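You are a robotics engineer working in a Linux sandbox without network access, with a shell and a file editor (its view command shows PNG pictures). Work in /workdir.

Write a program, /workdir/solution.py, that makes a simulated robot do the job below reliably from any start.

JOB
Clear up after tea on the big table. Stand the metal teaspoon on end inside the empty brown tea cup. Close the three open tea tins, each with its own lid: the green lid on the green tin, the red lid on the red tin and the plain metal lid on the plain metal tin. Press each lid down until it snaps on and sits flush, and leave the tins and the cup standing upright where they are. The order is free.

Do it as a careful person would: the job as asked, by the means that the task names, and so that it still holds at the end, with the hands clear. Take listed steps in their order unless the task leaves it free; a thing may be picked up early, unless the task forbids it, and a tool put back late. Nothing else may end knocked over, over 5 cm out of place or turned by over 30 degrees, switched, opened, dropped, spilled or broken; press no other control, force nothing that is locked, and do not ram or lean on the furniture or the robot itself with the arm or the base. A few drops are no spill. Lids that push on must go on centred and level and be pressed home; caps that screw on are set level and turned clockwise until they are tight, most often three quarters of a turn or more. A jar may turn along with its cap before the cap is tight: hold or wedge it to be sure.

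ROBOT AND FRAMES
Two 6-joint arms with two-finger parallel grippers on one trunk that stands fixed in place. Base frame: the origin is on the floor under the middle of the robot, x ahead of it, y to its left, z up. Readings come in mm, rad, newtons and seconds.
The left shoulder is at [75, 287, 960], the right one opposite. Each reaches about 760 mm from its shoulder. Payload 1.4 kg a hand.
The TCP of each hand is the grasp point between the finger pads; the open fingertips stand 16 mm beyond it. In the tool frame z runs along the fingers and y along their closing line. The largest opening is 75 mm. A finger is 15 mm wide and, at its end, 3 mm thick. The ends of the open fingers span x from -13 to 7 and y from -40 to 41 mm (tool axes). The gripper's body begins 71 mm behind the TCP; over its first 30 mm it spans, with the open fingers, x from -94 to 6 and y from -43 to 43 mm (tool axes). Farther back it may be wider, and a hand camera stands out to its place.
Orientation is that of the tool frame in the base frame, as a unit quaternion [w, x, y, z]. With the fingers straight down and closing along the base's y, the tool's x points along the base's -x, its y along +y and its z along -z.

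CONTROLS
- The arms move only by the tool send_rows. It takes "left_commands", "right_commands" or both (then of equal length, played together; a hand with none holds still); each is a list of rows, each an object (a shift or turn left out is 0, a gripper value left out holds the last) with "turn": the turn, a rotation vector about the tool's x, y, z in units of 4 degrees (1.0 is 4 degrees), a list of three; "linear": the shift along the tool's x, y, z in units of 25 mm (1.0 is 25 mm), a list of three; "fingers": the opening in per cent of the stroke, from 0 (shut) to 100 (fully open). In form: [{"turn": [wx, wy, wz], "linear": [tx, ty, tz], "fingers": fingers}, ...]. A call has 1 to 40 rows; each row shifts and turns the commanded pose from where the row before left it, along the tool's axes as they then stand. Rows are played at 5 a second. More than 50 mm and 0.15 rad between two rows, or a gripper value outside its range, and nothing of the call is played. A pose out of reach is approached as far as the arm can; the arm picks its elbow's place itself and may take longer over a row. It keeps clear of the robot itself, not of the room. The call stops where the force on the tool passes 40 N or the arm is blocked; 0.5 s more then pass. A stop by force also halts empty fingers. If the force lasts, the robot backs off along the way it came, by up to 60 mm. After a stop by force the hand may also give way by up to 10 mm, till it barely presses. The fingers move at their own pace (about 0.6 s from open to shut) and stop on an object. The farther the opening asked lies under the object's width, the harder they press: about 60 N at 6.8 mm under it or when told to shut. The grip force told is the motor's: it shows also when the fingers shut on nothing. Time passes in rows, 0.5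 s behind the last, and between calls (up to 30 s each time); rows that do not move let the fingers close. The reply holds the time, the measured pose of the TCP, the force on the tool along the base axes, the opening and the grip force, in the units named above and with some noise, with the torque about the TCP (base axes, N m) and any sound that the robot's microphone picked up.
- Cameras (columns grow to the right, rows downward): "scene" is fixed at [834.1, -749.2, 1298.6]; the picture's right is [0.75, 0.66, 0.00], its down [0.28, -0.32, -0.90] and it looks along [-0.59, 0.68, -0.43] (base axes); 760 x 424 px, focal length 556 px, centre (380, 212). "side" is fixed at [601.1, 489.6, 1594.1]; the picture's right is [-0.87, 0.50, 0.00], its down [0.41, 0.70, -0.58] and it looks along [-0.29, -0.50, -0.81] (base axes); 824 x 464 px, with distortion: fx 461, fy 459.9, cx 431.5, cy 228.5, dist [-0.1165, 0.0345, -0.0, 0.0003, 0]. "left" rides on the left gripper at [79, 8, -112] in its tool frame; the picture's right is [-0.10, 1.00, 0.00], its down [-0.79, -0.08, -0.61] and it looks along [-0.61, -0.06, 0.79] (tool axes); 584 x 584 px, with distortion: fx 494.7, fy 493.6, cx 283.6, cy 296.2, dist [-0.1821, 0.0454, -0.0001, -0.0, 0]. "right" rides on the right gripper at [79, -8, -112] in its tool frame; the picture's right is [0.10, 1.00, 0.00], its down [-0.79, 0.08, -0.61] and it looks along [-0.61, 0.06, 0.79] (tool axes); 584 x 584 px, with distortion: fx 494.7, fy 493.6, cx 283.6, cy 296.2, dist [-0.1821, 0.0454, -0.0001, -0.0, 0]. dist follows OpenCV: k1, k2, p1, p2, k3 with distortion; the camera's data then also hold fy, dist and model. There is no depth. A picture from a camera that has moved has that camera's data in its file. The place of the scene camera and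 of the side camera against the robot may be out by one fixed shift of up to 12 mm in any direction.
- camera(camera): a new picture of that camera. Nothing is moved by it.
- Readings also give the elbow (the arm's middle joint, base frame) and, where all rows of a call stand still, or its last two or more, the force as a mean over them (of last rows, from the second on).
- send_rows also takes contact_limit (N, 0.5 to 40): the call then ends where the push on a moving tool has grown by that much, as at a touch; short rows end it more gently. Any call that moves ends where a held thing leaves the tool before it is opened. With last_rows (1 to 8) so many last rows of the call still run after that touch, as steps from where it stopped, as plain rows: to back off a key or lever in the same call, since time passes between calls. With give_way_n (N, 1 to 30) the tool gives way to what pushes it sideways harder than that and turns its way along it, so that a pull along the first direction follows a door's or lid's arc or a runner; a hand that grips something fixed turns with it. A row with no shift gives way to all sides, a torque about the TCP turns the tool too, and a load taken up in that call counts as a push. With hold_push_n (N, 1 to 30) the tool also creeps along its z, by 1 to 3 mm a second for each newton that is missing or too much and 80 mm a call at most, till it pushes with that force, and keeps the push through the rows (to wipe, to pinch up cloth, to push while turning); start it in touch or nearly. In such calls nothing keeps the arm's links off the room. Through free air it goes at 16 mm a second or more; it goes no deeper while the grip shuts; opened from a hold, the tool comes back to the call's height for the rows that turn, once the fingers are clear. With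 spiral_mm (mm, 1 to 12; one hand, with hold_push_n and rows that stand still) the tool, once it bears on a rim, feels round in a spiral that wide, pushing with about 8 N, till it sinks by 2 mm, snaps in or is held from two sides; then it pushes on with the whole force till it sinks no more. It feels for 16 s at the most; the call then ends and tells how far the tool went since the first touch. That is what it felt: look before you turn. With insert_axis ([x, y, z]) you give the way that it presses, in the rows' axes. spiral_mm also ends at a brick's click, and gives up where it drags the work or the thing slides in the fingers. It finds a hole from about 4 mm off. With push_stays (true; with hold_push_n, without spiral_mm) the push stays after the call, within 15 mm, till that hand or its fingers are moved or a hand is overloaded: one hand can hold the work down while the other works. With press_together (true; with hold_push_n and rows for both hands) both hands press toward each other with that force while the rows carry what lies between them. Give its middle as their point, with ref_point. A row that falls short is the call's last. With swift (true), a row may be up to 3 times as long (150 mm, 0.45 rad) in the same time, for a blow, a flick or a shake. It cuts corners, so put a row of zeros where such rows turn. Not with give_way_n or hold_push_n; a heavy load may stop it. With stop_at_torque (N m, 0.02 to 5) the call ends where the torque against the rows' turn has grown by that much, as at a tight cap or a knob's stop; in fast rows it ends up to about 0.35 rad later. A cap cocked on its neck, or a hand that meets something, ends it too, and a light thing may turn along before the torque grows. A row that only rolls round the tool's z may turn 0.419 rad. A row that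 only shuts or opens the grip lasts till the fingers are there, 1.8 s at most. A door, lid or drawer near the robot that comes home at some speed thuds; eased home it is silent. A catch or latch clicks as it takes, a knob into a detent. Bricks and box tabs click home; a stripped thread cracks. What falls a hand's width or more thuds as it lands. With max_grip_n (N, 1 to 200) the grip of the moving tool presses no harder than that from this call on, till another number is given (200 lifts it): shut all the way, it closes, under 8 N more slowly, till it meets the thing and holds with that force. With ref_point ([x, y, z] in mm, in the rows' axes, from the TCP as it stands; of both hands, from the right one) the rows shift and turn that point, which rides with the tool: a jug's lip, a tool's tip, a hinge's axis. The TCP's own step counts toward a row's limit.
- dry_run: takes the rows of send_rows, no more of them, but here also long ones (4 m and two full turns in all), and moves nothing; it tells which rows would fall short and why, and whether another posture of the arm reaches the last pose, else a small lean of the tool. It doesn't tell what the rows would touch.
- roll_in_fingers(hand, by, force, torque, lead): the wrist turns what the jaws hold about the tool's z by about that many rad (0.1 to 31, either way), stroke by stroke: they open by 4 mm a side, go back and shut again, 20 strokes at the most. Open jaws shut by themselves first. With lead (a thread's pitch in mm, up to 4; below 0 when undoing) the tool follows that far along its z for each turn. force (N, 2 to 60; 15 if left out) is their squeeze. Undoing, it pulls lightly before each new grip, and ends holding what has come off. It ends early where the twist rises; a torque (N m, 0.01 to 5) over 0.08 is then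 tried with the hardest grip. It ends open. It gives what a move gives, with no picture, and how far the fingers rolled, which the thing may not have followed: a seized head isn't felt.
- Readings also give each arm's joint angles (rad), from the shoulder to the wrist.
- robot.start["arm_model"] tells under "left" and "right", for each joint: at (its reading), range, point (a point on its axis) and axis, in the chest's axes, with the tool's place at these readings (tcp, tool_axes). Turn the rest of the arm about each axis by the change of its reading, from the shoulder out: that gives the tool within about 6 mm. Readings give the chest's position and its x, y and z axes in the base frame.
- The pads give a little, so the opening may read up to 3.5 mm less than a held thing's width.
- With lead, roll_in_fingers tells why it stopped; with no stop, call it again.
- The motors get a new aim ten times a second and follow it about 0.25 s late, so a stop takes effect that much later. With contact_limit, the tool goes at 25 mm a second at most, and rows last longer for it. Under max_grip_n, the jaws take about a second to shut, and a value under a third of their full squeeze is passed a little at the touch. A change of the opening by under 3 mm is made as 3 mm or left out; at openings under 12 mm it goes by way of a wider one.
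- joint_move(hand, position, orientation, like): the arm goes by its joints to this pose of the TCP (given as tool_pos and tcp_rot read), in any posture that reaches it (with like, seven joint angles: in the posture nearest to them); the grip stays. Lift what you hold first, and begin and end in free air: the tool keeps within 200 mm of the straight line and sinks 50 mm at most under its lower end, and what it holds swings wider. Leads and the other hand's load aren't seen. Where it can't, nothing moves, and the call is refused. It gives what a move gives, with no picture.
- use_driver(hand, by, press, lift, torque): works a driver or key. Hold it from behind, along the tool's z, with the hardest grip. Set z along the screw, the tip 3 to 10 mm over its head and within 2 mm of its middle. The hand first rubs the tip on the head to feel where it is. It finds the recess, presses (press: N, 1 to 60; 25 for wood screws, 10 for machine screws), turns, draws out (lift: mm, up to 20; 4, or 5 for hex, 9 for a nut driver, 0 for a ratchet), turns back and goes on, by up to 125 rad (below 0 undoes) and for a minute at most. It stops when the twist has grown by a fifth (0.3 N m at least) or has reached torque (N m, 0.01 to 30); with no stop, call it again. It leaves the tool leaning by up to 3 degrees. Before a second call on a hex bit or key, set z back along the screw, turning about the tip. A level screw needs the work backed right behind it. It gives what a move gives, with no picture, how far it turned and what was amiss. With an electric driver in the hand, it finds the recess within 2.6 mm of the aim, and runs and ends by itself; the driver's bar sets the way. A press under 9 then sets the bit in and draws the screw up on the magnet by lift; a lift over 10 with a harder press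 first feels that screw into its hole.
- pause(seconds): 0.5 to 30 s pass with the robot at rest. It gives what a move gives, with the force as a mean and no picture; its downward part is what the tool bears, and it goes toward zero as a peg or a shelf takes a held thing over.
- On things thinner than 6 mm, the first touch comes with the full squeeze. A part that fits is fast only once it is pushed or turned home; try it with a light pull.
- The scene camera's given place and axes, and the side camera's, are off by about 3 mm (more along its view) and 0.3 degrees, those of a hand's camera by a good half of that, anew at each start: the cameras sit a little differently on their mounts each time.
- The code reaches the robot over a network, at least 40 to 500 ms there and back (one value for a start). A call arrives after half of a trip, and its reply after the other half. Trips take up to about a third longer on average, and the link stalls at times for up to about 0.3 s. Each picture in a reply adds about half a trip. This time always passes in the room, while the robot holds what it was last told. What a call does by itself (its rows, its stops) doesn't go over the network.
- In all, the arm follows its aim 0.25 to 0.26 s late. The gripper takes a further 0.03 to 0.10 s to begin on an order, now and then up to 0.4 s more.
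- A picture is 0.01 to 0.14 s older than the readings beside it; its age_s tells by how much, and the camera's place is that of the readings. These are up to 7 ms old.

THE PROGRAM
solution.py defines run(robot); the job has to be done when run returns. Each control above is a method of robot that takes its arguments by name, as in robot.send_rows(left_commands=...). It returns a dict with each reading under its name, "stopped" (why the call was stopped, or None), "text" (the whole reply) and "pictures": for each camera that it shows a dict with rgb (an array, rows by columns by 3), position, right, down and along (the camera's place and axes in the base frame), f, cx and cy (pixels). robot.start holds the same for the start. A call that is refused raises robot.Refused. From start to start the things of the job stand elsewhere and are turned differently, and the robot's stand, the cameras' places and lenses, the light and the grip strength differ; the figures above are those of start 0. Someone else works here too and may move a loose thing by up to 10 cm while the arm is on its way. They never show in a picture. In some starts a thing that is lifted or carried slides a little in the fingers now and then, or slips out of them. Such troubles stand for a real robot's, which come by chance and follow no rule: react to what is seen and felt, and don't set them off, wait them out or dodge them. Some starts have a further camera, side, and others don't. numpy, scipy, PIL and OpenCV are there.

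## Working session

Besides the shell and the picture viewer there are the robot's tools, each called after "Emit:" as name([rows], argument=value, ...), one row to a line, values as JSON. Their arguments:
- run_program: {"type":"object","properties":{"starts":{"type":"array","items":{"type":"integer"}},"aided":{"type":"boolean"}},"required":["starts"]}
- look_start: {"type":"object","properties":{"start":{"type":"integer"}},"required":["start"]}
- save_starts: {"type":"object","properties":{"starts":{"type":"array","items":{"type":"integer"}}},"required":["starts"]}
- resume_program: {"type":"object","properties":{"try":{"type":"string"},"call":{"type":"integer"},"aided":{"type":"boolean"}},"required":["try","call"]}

Start 0 reads:
time_s: 0.0
left_tool_pos: [254.8, 100.5, 1008.8]
left_tcp_rot: [0.002, 0.001, 1.0, 0.003]
left_force: [-1.0, 0.2, -0.2]
left_moment: [-0.03, 0.02, -0.01]
left_grip_width: 75.0
left_grip_force: 0.1
left_joint angles: [0.7, 0.155, 0.0, 1.543, 1.445, 1.578, 0.698]
left_elbow: [106.0, 260.9, 1220.9]
right_tool_pos: [239.5, -487.6, 1008.0]
right_tcp_rot: [-0.001, 0.002, 1.0, -0.004]
right_force: [0.0, -0.3, 0.1]
right_moment: [-0.02, 0.0, 0.01]
right_grip_width: 75.0
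right_grip_force: 0.1
right_joint angles: [-0.695, 0.075, 0.0, 1.637, 1.426, 1.578, -0.691]
right_elbow: [91.1, -325.0, 1223.0]
chest position: [0.2, 0.0, 959.9]
chest axes: [[1.0, 0.0004, 0.0], [-0.0004, 1.0, 0.0], [0.0, 0.0, 1.0]]
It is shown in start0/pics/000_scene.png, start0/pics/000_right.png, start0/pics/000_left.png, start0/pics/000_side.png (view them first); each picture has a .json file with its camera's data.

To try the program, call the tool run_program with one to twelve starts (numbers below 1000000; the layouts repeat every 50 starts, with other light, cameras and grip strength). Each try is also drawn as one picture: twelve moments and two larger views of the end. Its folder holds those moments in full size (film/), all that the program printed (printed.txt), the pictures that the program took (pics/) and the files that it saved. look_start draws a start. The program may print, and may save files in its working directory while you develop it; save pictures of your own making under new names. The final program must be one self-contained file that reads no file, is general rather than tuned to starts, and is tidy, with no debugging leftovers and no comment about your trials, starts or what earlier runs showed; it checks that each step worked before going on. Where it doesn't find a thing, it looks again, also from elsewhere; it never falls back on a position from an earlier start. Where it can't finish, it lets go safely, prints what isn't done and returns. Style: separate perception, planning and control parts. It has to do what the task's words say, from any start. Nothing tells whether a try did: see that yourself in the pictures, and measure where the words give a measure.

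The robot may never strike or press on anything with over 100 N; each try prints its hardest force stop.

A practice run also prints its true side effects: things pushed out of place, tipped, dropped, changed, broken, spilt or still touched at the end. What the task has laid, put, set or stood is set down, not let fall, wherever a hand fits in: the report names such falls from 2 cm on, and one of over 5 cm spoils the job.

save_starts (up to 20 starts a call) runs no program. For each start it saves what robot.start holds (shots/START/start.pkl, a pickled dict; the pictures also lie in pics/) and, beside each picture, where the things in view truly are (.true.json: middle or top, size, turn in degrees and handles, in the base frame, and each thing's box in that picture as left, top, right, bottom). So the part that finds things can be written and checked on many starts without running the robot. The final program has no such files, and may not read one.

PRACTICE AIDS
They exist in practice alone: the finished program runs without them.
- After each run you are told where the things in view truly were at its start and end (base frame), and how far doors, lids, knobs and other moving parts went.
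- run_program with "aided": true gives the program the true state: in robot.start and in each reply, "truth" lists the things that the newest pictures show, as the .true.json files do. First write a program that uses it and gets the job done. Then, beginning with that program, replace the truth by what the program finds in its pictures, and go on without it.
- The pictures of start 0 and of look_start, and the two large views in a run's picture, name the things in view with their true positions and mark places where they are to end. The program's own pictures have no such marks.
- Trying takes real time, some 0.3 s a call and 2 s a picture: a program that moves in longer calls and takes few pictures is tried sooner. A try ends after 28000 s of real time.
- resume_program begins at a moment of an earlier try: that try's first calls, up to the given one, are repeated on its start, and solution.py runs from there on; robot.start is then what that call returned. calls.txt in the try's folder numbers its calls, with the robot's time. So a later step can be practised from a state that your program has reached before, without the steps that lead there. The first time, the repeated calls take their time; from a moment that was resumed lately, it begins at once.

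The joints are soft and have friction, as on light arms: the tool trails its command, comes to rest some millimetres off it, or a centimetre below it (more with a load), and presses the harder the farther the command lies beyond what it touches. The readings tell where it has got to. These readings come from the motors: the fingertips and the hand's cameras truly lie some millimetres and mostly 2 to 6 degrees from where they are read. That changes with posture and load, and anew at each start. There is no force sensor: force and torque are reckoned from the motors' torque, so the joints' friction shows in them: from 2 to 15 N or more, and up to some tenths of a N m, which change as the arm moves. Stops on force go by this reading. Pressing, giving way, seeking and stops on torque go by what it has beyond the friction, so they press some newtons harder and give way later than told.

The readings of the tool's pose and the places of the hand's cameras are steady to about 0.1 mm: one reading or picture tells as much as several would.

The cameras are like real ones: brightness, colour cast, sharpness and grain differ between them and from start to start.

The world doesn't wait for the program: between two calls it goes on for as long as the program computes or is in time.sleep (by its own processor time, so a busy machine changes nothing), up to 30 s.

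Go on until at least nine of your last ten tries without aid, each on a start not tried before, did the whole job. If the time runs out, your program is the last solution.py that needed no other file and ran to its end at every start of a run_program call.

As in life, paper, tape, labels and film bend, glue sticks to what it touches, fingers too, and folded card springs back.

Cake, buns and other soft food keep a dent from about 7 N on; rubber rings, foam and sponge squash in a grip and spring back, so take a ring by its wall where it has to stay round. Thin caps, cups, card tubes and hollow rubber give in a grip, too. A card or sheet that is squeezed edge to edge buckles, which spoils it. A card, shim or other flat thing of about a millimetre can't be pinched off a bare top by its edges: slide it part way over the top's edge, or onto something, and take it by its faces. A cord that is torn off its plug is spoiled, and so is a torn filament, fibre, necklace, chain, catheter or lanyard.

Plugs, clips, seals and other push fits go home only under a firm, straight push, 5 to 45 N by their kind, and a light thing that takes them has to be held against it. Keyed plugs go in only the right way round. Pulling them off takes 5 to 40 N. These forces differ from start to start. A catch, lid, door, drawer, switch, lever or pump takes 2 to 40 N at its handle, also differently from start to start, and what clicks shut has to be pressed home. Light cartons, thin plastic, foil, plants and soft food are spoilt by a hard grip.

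```bash
cd /workdir; ls -laR . | head -60; cat start0/pics/*.json; nproc; free -g; python3 -c "import cv2, numpy, scipy; print(cv2.__version__, numpy.__version__, scipy.__version__)"; python3 --version
```

```text
.:
total 16
drwxr-xr-x  4 agent agent 4096 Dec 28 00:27 .
drwxr-xr-x 22 root  root  4096 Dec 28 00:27 ..
drwxr-xr-x  2 agent agent 4096 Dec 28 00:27 pics
drwxr-xr-x  3 agent agent 4096 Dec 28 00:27 start0

./pics:
total 8
drwxr-xr-x 2 agent agent 4096 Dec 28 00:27 .
drwxr-xr-x 4 agent agent 4096 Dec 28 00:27 ..

./start0:
total 12
drwxr-xr-x 3 agent agent 4096 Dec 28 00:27 .
drwxr-xr-x 4 agent agent 4096 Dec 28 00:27 ..
drwxr-xr-x 2 agent agent 4096 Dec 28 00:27 pics

./start0/pics:
total 1996
drwxr-xr-x 2 agent agent   4096 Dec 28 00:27 .
drwxr-xr-x 3 agent agent   4096 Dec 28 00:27 ..
-rw-r--r-- 1 agent agent    270 Jan  1  1970 000_left.json
-rw-r--r-- 1 agent agent 467837 Jan  1  1970 000_left.png
-rw-r--r-- 1 agent agent    275 Jan  1  1970 000_right.json
-rw-r--r-- 1 agent agent 486558 Jan  1  1970 000_right.png
-rw-r--r-- 1 agent agent    196 Jan  1  1970 000_scene.json
-rw-r--r-- 1 agent agent 518958 Jan  1  1970 000_scene.png
-rw-r--r-- 1 agent agent    271 Jan  1  1970 000_side.json
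-rw-r--r-- 1 agent agent 537486 Jan  1  1970 000_side.png
{"position": [175.6, 107.8, 1121.2], "right": [0.1, 0.995, 0.0072], "down": [0.7844, -0.0834, 0.6146], "along": [0.6121, -0.0559, -0.7888], "f": 494.7, "cx": 283.6, "cy": 296.2, "fy": 493.6, "dist": [-0.1821, 0.0454, -0.0001, -0.0, 0], "model": "radial", "age_s": 0.024}{"position": [160.1, -493.5, 1119.9], "right": [-0.0936, 0.9955, -0.0087], "down": [0.7882, 0.0794, 0.6103], "along": [0.6083, 0.0502, -0.7922], "f": 494.7, "cx": 283.6, "cy": 296.2, "fy": 493.6, "dist": [-0.1821, 0.0454, -0.0001, -0.0, 0], "model": "radial", "age_s": 0.037}{"position": [834.1, -749.2, 1298.6], "right": [0.7542, 0.6566, 0.0], "down": [0.2812, -0.3231, -0.9036], "along": [-0.5933, 0.6816, -0.4283], "f": 555.7, "cx": 380.0, "cy": 212.0, "age_s": 0.047}{"position": [601.1, 489.6, 1594.1], "right": [-0.8654, 0.5011, 0.0], "down": [0.4071, 0.703, -0.5832], "along": [-0.2923, -0.5047, -0.8123], "f": 461.0, "cx": 431.5, "cy": 228.5, "fy": 459.9, "dist": [-0.1165, 0.0345, -0.0, 0.0003, 0], "model": "radial", "age_s": 0.042}2
               total        used        free      shared  buff/cache   available
Mem:               3           0           3           0           0           3
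Swap:              0           0           0
4.12.0 2.3.5 1.16.1
Python 3.13.15
```

View /workdir/start0/pics/000_scene.png

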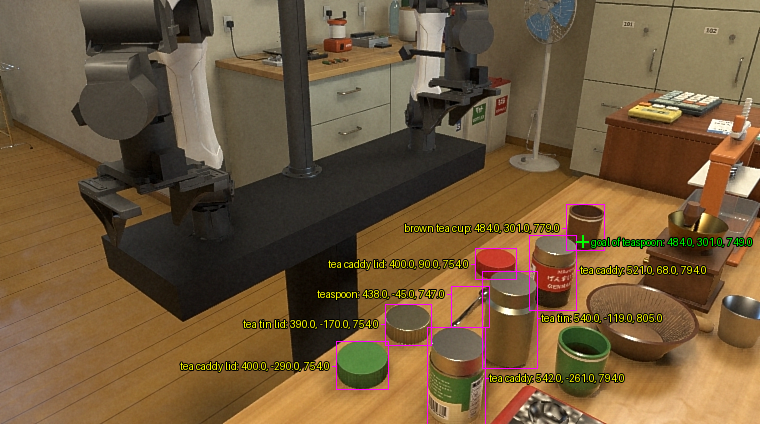

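View /workdir/start0/pics/000_right.png

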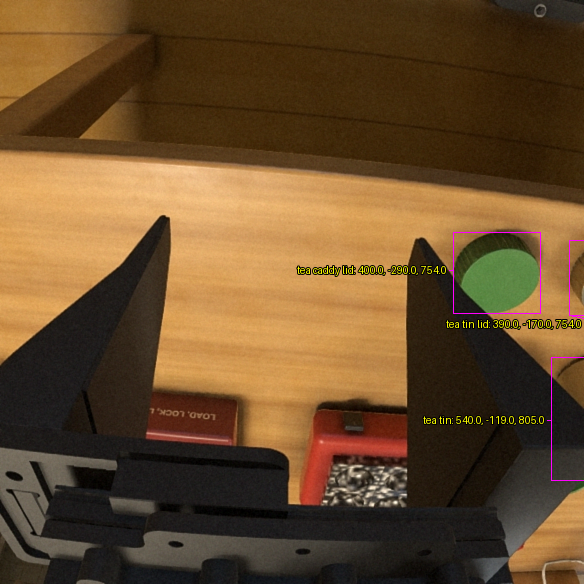

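View /workdir/start0/pics/000_left.png

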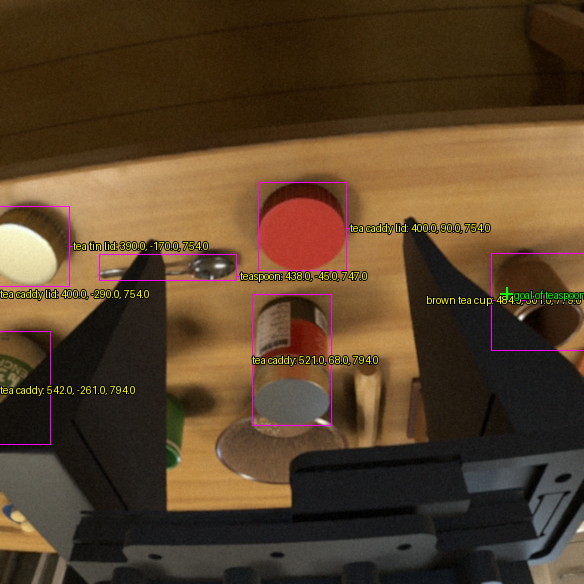

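View /workdir/start0/pics/000_side.png

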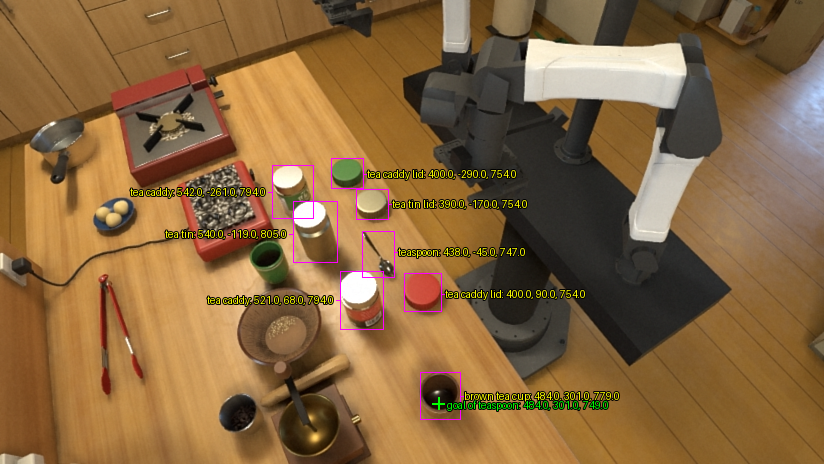

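Emit:
save_starts(starts=[0,1,2,3,4,5,6,7,8,9,10,11,12,13,14,15,16,17,18,19])

```text
shots/0: start.pkl, pics/000_scene.true.json, pics/000_right.true.json, pics/000_left.true.json, pics/000_side.true.json
shots/1: start.pkl, pics/000_scene.true.json, pics/000_right.true.json, pics/000_left.true.json, pics/000_side.true.json
shots/2: start.pkl, pics/000_scene.true.json, pics/000_right.true.json, pics/000_left.true.json, pics/000_side.true.json
shots/3: start.pkl, pics/000_scene.true.json, pics/000_right.true.json, pics/000_left.true.json, pics/000_side.true.json
shots/4: start.pkl, pics/000_scene.true.json, pics/000_right.true.json, pics/000_left.true.json, pics/000_side.true.json
shots/5: start.pkl, pics/000_scene.true.json, pics/000_right.true.json, pics/000_left.true.json, pics/000_side.true.json
shots/6: start.pkl, pics/000_scene.true.json, pics/000_right.true.json, pics/000_left.true.json, pics/000_side.true.json
shots/7: start.pkl, pics/000_scene.true.json, pics/000_right.true.json, pics/000_left.true.json, pics/000_side.true.json
shots/8: start.pkl, pics/000_scene.true.json, pics/000_right.true.json, pics/000_left.true.json, pics/000_side.true.json
shots/9: start.pkl, pics/000_scene.true.json, pics/000_right.true.json, pics/000_left.true.json, pics/000_side.true.json
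shots/10: start.pkl, pics/000_scene.true.json, pics/000_right.true.json, pics/000_left.true.json, pics/000_side.true.json
shots/11: start.pkl, pics/000_scene.true.json, pics/000_right.true.json, pics/000_left.true.json, pics/000_side.true.json
shots/12: start.pkl, pics/000_scene.true.json, pics/000_right.true.json, pics/000_left.true.json, pics/000_side.true.json
shots/13: start.pkl, pics/000_scene.true.json, pics/000_right.true.json, pics/000_left.true.json, pics/000_side.true.json
shots/14: start.pkl, pics/000_scene.true.json, pics/000_right.true.json, pics/000_left.true.json, pics/000_side.true.json
shots/15: start.pkl, pics/000_scene.true.json, pics/000_right.true.json, pics/000_left.true.json, pics/000_side.true.json
shots/16: start.pkl, pics/000_scene.true.json, pics/000_right.true.json, pics/000_left.true.json, pics/000_side.true.json
shots/17: start.pkl, pics/000_scene.true.json, pics/000_right.true.json, pics/000_left.true.json, pics/000_side.true.json
shots/18: start.pkl, pics/000_scene.true.json, pics/000_right.true.json, pics/000_left.true.json, pics/000_side.true.json
shots/19: start.pkl, pics/000_scene.true.json, pics/000_right.true.json, pics/000_left.true.json, pics/000_side.true.json
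```

```bash
cd /workdir; ls shots/0 shots/0/pics; cat shots/0/pics/000_side.true.json; echo; python3 -c "
import pickle,pprint
s=pickle.load(open('shots/0/start.pkl','rb'))
for k,v in s.items():
    if k=='pictures':
        for c,p in v.items(): print(c,{a:(b if a!='rgb' else b.shape) for a,b in p.items()})
    else: print(k, v)
"
```

```text
shots/0:
pics
start.pkl

shots/0/pics:
000_left.json
000_left.png
000_left.true.json
000_right.json
000_right.png
000_right.true.json
000_scene.json
000_scene.png
000_scene.true.json
000_side.json
000_side.png
000_side.true.json
{"time_s": 0.0, "things": [{"name": "tea caddy", "centre": [542.0, -261.0, 794.0], "size": [72.0, 72.0, 109.0], "yaw": -133.0, "tilt": 0, "foot_top_z": [740.0, 849.0], "box": [272, 165, 313, 218]}, {"name": "tea caddy", "centre": [521.0, 68.0, 794.0], "size": [72.0, 72.0, 109.0], "yaw": 67.0, "tilt": 0, "foot_top_z": [740.0, 849.0], "box": [340, 271, 383, 329]}, {"name": "tea tin", "centre": [540.0, -119.0, 805.0], "size": [72.0, 72.0, 131.0], "yaw": -172.0, "tilt": 0, "foot_top_z": [740.0, 871.0], "box": [293, 201, 337, 262]}, {"name": "teaspoon", "centre": [438.0, -45.0, 747.0], "size": [140.0, 29.0, 14.0], "yaw": 91.0, "tilt": 0, "foot_top_z": [740.0, 754.0], "handles": [[438.0, -64.0, 747.0]], "box": [362, 231, 394, 277]}, {"name": "brown tea cup", "centre": [484.0, 301.0, 779.0], "size": [68.0, 65.0, 78.0], "yaw": -99.0, "tilt": 0, "foot_top_z": [740.0, 818.0], "box": [420, 372, 460, 419]}, {"name": "tea caddy lid", "centre": [400.0, 90.0, 754.0], "size": [74.0, 74.0, 28.0], "yaw": 90.0, "tilt": 0, "foot_top_z": [740.0, 768.0], "box": [404, 273, 441, 311]}, {"name": "tea caddy lid", "centre": [400.0, -290.0, 754.0], "size": [74.0, 74.0, 28.0], "yaw": 90.0, "tilt": 0, "foot_top_z": [740.0, 768.0], "box":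 [331, 158, 363, 188]}, {"name": "tea tin lid", "centre": [390.0, -170.0, 754.0], "size": [72.0, 72.0, 28.0], "yaw": 90.0, "tilt": 0, "foot_top_z": [740.0, 768.0], "box": [356, 189, 388, 219]}]}
stopped None
text time_s: 0.0
left_tool_pos: [254.8, 100.5, 1008.8]
left_tcp_rot: [0.002, 0.001, 1.0, 0.003]
left_force: [-1.0, 0.2, -0.2]
left_moment: [-0.03, 0.02, -0.01]
left_grip_width: 75.0
left_grip_force: 0.1
left_joint angles: [0.7, 0.155, 0.0, 1.543, 1.445, 1.578, 0.698]
left_elbow: [106.0, 260.9, 1220.9]
right_tool_pos: [239.5, -487.6, 1008.0]
right_tcp_rot: [-0.001, 0.002, 1.0, -0.004]
right_force: [0.0, -0.3, 0.1]
right_moment: [-0.02, 0.0, 0.01]
right_grip_width: 75.0
right_grip_force: 0.1
right_joint angles: [-0.695, 0.075, 0.0, 1.637, 1.426, 1.578, -0.691]
right_elbow: [91.1, -325.0, 1223.0]
chest position: [0.2, 0.0, 959.9]
chest axes: [[1.0, 0.0004, 0.0], [-0.0004, 1.0, 0.0], [0.0, 0.0, 1.0]]
time_s 0.0
left_tool_pos [254.8, 100.5, 1008.8]
left_tcp_rot [0.002, 0.001, 1.0, 0.003]
left_force [-1.0, 0.2, -0.2]
left_moment [-0.03, 0.02, -0.01]
left_grip_width 75.0
left_grip_force 0.1
left_joint angles [0.7, 0.155, 0.0, 1.543, 1.445, 1.578, 0.698]
left_elbow [106.0, 260.9, 1220.9]
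right_tool_pos [239.5, -487.6, 1008.0]
right_tcp_rot [-0.001, 0.002, 1.0, -0.004]
right_force [0.0, -0.3, 0.1]
right_moment [-0.02, 0.0, 0.01]
right_grip_width 75.0
right_grip_force 0.1
right_joint angles [-0.695, 0.075, 0.0, 1.637, 1.426, 1.578, -0.691]
right_elbow [91.1, -325.0, 1223.0]
chest position [0.2, 0.0, 959.9]
chest axes [[1.0, 0.0004, 0.0], [-0.0004, 1.0, 0.0], [0.0, 0.0, 1.0]]
scene {'position': array([ 834.1, -749.2, 1298.6]), 'right': array([0.7542, 0.6566, 0.    ]), 'down': array([ 0.2812, -0.3231, -0.9036]), 'along': array([-0.5933,  0.6816, -0.4283]), 'f': 555.7, 'cx': 380.0, 'cy': 212.0, 'age_s': 0.047, 'rgb': (424, 760, 3)}
right {'position': array([ 160.1, -493.5, 1119.9]), 'right': array([-0.0936,  0.9955, -0.0087]), 'down': array([0.7882, 0.0794, 0.6103]), 'along': array([ 0.6083,  0.0502, -0.7922]), 'f': 494.7, 'cx': 283.6, 'cy': 296.2, 'fy': 493.6, 'dist': array([-1.821e-01,  4.540e-02, -1.000e-04, -0.000e+00,  0.000e+00]), 'model': 'radial', 'age_s': 0.037, 'rgb': (584, 584, 3)}
left {'position': array([ 175.6,  107.8, 1121.2]), 'right': array([0.1   , 0.995 , 0.0072]), 'down': array([ 0.7844, -0.0834,  0.6146]), 'along': array([ 0.6121, -0.0559, -0.7888]), 'f': 494.7, 'cx': 283.6, 'cy': 296.2, 'fy': 493.6, 'dist': array([-1.821e-01,  4.540e-02, -1.000e-04, -0.000e+00,  0.000e+00]), 'model': 'radial', 'age_s': 0.024, 'rgb': (584, 584, 3)}
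side {'position': array([ 601.1,  489.6, 1594.1]), 'right': array([-0.8654,  0.5011,  0.    ]), 'down': array([ 0.4071,  0.703 , -0.5832]), 'along': array([-0.2923, -0.5047, -0.8123]), 'f': 461.0, 'cx': 431.5, 'cy': 228.5, 'fy': 459.9, 'dist': array([-0.1165,  0.0345, -0.    ,  0.0003,  0.    ]), 'model': 'radial', 'age_s': 0.042, 'rgb': (464, 824, 3)}
arm_model {'left': {'at': [0.70023, 0.15516, 0.0, 1.54287, 1.44461, 1.5783, 0.69761], 'range': [[-2.58309, 3.01942], [-1.53589, 2.05949], [0.0, 0.0], [0.03491, 3.05433], [-1.53589, 1.53589], [0.03491, 3.10669], [-2.05949, 2.05949]], 'point': [[60.0, 300.0, -40.9], [75.3, 287.1, 0.0], [75.3, 287.1, 0.0], [106.5, 260.8, 260.8], [298.1, 99.3, 289.2], [328.3, 73.9, 215.2], [298.2, 99.6, 179.9]], 'axis': [[0.0, 0.0, -1.0], [0.6444, 0.7647, 0.0], [0.0, 0.0, 0.0], [0.6444, 0.7647, 0.0], [0.6444, 0.7647, 0.0], [0.7647, -0.6444, -0.0011], [-0.004, -0.0065, 1.0]], 'slides': [False, False, False, False, False, False, False], 'tcp': [254.8, 100.5, 48.8], 'tool_axes': [[-1.0, 0.0027, -0.004], [0.0027, 1.0, 0.0065], [0.004, 0.0065, -1.0]]}, 'right': {'at': [-0.69516, 0.0747, 0.0, 1.63677, 1.42524, 1.57865, -0.69132], 'range': [[-2.58309, 3.01942], [-1.53589, 2.05949], [0.0, 0.0], [0.03491, 3.05433], [-1.53589, 1.53589], [0.03491, 3.10669], [-2.05949, 2.05949]], 'point': [[60.0, -300.0, -40.9], [75.4, -312.8, 0.0], [75.4, -312.8, 0.0], [90.5, -325.4, 263.3], [283.3, -486.2, 288.3], [313.9, -511.7, 214.5], [283.5, -486.7, 179.0]], 'axis': [[0.0, 0.0, 1.0], [0.6405, 0.768, 0.0], [0.0, 0.0, 0.0], [0.6405, 0.768, 0.0], [0.6405, 0.768, 0.0], [-0.7679, 0.6405, -0.005], [-0.0012, -0.0092, -1.0]], 'slides': [False, False, False, False, False, False, False], 'tcp': [239.3, -487.8, 48.1], 'tool_axes': [[-1.0, 0.0039, 0.0011], [0.0039, 1.0, -0.0092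], [-0.0012, -0.0092, -1.0]]}}
```

```bash
cd /workdir; python3 -c "
import pickle,json,glob
for i in range(20):
    s=pickle.load(open(f'shots/{i}/start.pkl','rb'))
    T={}
    for f in glob.glob(f'shots/{i}/pics/*.true.json'):
        d=json.load(open(f))
        print(d) if i==-1 else None
    print(i, s['left_tool_pos'], s['right_tool_pos'], s['chest position'] if 'chest position' in s else None, {c:(p['rgb'].shape,p['position'],p['f']) for c,p in s['pictures'].items() if c in('scene','side')})
"
```

```text
0 [254.8, 100.5, 1008.8] [239.5, -487.6, 1008.0] [0.2, 0.0, 959.9] {'scene': ((424, 760, 3), array([ 834.1, -749.2, 1298.6]), 555.7), 'side': ((464, 824, 3), array([ 601.1,  489.6, 1594.1]), 461.0)}
1 [303.7, 136.3, 1010.0] [254.0, -473.4, 1008.2] [-0.0, -0.1, 960.0] {'scene': ((424, 760, 3), array([ 871.6,  620.2, 1165.3]), 552.1), 'side': ((464, 824, 3), array([ 862.1, -522.2, 1528.9]), 543.3)}
2 [269.6, 46.2, 1010.3] [315.6, -235.6, 1009.5] [0.0, -0.0, 959.7] {'scene': ((424, 760, 3), array([ 556.6,  740.5, 1110.5]), 560.7), 'side': ((464, 824, 3), array([ 987.4,  426.6, 1824.7]), 585.5)}
3 [269.1, 52.0, 1010.0] [229.8, -496.0, 1007.7] [0.1, -0.1, 960.0] {'scene': ((424, 760, 3), array([1181.8, -249.5, 1250.2]), 582.5), 'side': ((464, 824, 3), array([ 630.9,  516.9, 1509. ]), 559.4)}
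4 [263.0, 75.2, 1009.7] [250.9, -479.1, 1008.3] [-0.0, -0.2, 960.1] {'scene': ((424, 760, 3), array([1153.5,  257.5, 1236. ]), 582.5), 'side': ((464, 824, 3), array([ 620.2,  480. , 1614.6]), 453.6)}
5 [257.7, 91.9, 1009.3] [234.3, -492.7, 1007.6] [0.1, -0.0, 959.9] {'scene': ((424, 760, 3), array([ 824.7, -763.2, 1208.5]), 582.5), 'side': ((464, 824, 3), array([ 804.2,  381.9, 1523.2]), 509.0)}
6 [254.4, 98.7, 1009.8] [251.5, -471.2, 1006.2] [-0.1, -0.1, 960.0] {'scene': ((424, 760, 3), array([ 693.3, -799.1, 1260.1]), 582.5), 'side': ((464, 824, 3), array([ 751.9,  365.9, 1542. ]), 536.7)}
7 [300.1, 139.6, 1009.7] [276.2, -442.3, 1007.2] [0.1, -0.0, 960.2] {'scene': ((424, 760, 3), array([ -41.2,  722.3, 1162.8]), 572.6), 'side': ((464, 824, 3), array([ 709.4, -688.8, 1401.7]), 532.8)}
8 [303.6, 134.8, 1009.7] [278.4, -445.2, 1006.6] [-0.0, 0.1, 960.0] {'scene': ((424, 760, 3), array([1053.9, -500.4, 1213.7]), 582.5), 'side': ((464, 824, 3), array([1074.3, -458.1, 1849.5]), 585.5)}
9 [257.1, 93.8, 1009.6] [266.7, -461.9, 1007.5] [0.0, 0.1, 960.0] {'scene': ((424, 760, 3), array([ 253.4,  778. , 1185.1]), 542.6), 'side': ((464, 824, 3), array([ 687.1, -504.9, 1586.9]), 559.5)}
10 [298.4, 151.7, 1009.5] [259.9, -462.4, 1007.3] [-0.0, -0.0, 959.9] {'scene': ((424, 760, 3), array([1176.5, -832.4, 1317. ]), 582.5), 'side': ((464, 824, 3), array([ 464.6, -587.2, 1619.5]), 466.9)}
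11 [264.3, 68.7, 1009.6] [232.2, -494.6, 1007.0] [0.1, -0.1, 960.1] {'scene': ((424, 760, 3), array([ 898.4,  512.4, 1193. ]), 575.2), 'side': ((464, 824, 3), array([ 337.1,  357.7, 1628.6]), 451.4)}
12 [304.7, 136.0, 1009.9] [273.6, -453.5, 1010.9] [0.1, 0.1, 959.9] {'scene': ((424, 760, 3), array([  74.8,  660.8, 1259.7]), 551.1), 'side': ((464, 824, 3), array([ 551.3, -596.5, 1610.1]), 523.5)}
13 [260.2, 81.0, 1010.4] [251.8, -476.7, 1007.3] [-0.0, -0.1, 960.0] {'scene': ((424, 760, 3), array([1143.3,  686.9, 1435. ]), 582.5), 'side': ((464, 824, 3), array([ 789.8, -691.1, 1392.1]), 545.2)}
14 [291.5, 160.2, 1009.6] [271.3, -454.5, 1008.0] [0.2, 0.1, 959.9] {'scene': ((424, 760, 3), array([ 819.3, -800.2, 1112.6]), 582.5), 'side': ((464, 824, 3), array([1376.1, -353.7, 1648.9]), 585.5)}
15 [293.1, 161.0, 1009.7] [266.0, -454.8, 1006.2] [0.1, 0.0, 960.0] {'scene': ((424, 760, 3), array([ 795.6,  609.5, 1290.3]), 538.7), 'side': ((464, 824, 3), array([ 867.1,  -56.7, 1650.8]), 545.7)}
16 [260.0, 86.1, 1009.6] [257.7, -471.1, 1011.1] [0.0, 0.1, 959.9] {'scene': ((424, 760, 3), array([  80.4,  778.4, 1105.4]), 568.6), 'side': ((464, 824, 3), array([ 687.7,  519.8, 1598.6]), 461.1)}
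17 [307.0, 131.1, 1010.1] [250.4, -476.5, 1008.4] [0.0, 0.0, 959.8] {'scene': ((424, 760, 3), array([ 931.8,  517.8, 1299.1]), 582.5), 'side': ((464, 824, 3), array([1024.1, -916.4, 1548.9]), 585.5)}
18 [256.1, 94.2, 1008.9] [252.2, -471.4, 1007.1] [-0.3, -0.0, 960.0] {'scene': ((424, 760, 3), array([ 799.7, -770. , 1253.8]), 582.5), 'side': ((464, 824, 3), array([ 672.3,  340.6, 1625.5]), 488.6)}
19 [257.9, 86.7, 1009.8] [280.1, -180.9, 1009.7] [-0.0, 0.2, 960.3] {'scene': ((424, 760, 3), array([ 870.5, -621.2, 1139.4]), 550.0), 'side': ((464, 824, 3), array([ 636.2,  638.1, 1384.2]), 507.7)}
```

Emit:
save_starts(starts=[20,21,22,23,24,25,26,27,28,29])

```text
shots/20: start.pkl, pics/000_scene.true.json, pics/000_right.true.json, pics/000_left.true.json, pics/000_side.true.json
shots/21: start.pkl, pics/000_scene.true.json, pics/000_right.true.json, pics/000_left.true.json, pics/000_side.true.json
shots/22: start.pkl, pics/000_scene.true.json, pics/000_right.true.json, pics/000_left.true.json, pics/000_side.true.json
shots/23: start.pkl, pics/000_scene.true.json, pics/000_right.true.json, pics/000_left.true.json, pics/000_side.true.json
shots/24: start.pkl, pics/000_scene.true.json, pics/000_right.true.json, pics/000_left.true.json, pics/000_side.true.json
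shots/25: start.pkl, pics/000_scene.true.json, pics/000_right.true.json, pics/000_left.true.json, pics/000_side.true.json
shots/26: start.pkl, pics/000_scene.true.json, pics/000_right.true.json, pics/000_left.true.json, pics/000_side.true.json
shots/27: start.pkl, pics/000_scene.true.json, pics/000_right.true.json, pics/000_left.true.json, pics/000_side.true.json
shots/28: start.pkl, pics/000_scene.true.json, pics/000_right.true.json, pics/000_left.true.json, pics/000_side.true.json
shots/29: start.pkl, pics/000_scene.true.json, pics/000_right.true.json, pics/000_left.true.json, pics/000_side.true.json
```

```bash
cd /workdir; mkdir -p dev; cat > dev/truth.py <<'E'
import pickle,json,glob
def load(i):
    s=pickle.load(open(f'/workdir/shots/{i}/start.pkl','rb'))
    T={}
    for f in glob.glob(f'/workdir/shots/{i}/pics/*.true.json'):
        d=json.load(open(f))
        for t in d['things']:
            T[(t['name'],tuple(t['centre']))]=t
    return s,list(T.values())
if __name__=='__main__':
  for i in range(20):
    s,T=load(i)
    print(i)
    for t in sorted(T,key=lambda t:(t['name'],t['centre'][1])): print('   ',t['name'],t['centre'],t['size'],t['yaw'],t['tilt'],t['foot_top_z'],t.get('handles',''))
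E
python3 dev/truth.py
```

```text
0
    brown tea cup [484.0, 301.0, 779.0] [68.0, 65.0, 78.0] -99.0 0 [740.0, 818.0] 
    tea caddy [542.0, -261.0, 794.0] [72.0, 72.0, 109.0] -133.0 0 [740.0, 849.0] 
    tea caddy [521.0, 68.0, 794.0] [72.0, 72.0, 109.0] 67.0 0 [740.0, 849.0] 
    tea caddy lid [400.0, -290.0, 754.0] [74.0, 74.0, 28.0] 90.0 0 [740.0, 768.0] 
    tea caddy lid [400.0, 90.0, 754.0] [74.0, 74.0, 28.0] 90.0 0 [740.0, 768.0] 
    tea tin [540.0, -119.0, 805.0] [72.0, 72.0, 131.0] -172.0 0 [740.0, 871.0] 
    tea tin lid [390.0, -170.0, 754.0] [72.0, 72.0, 28.0] 90.0 0 [740.0, 768.0] 
    teaspoon [438.0, -45.0, 747.0] [140.0, 29.0, 14.0] 91.0 0 [740.0, 754.0] [[438.0, -64.0, 747.0]]
1
    brown tea cup [543.0, 284.0, 779.0] [68.0, 65.0, 78.0] -105.0 0 [740.0, 818.0] Traceback (most recent call last):
  File "/workdir/dev/truth.py", line 14, in <module>
    for t in sorted(T,key=lambda t:(t['name'],t['centre'][1])): print('   ',t['name'],t['centre'],t['size'],t['yaw'],t['tilt'],t['foot_top_z'],t.get('handles',''))
                                                                                                  ~^^^^^^^^
KeyError: 'size'
```

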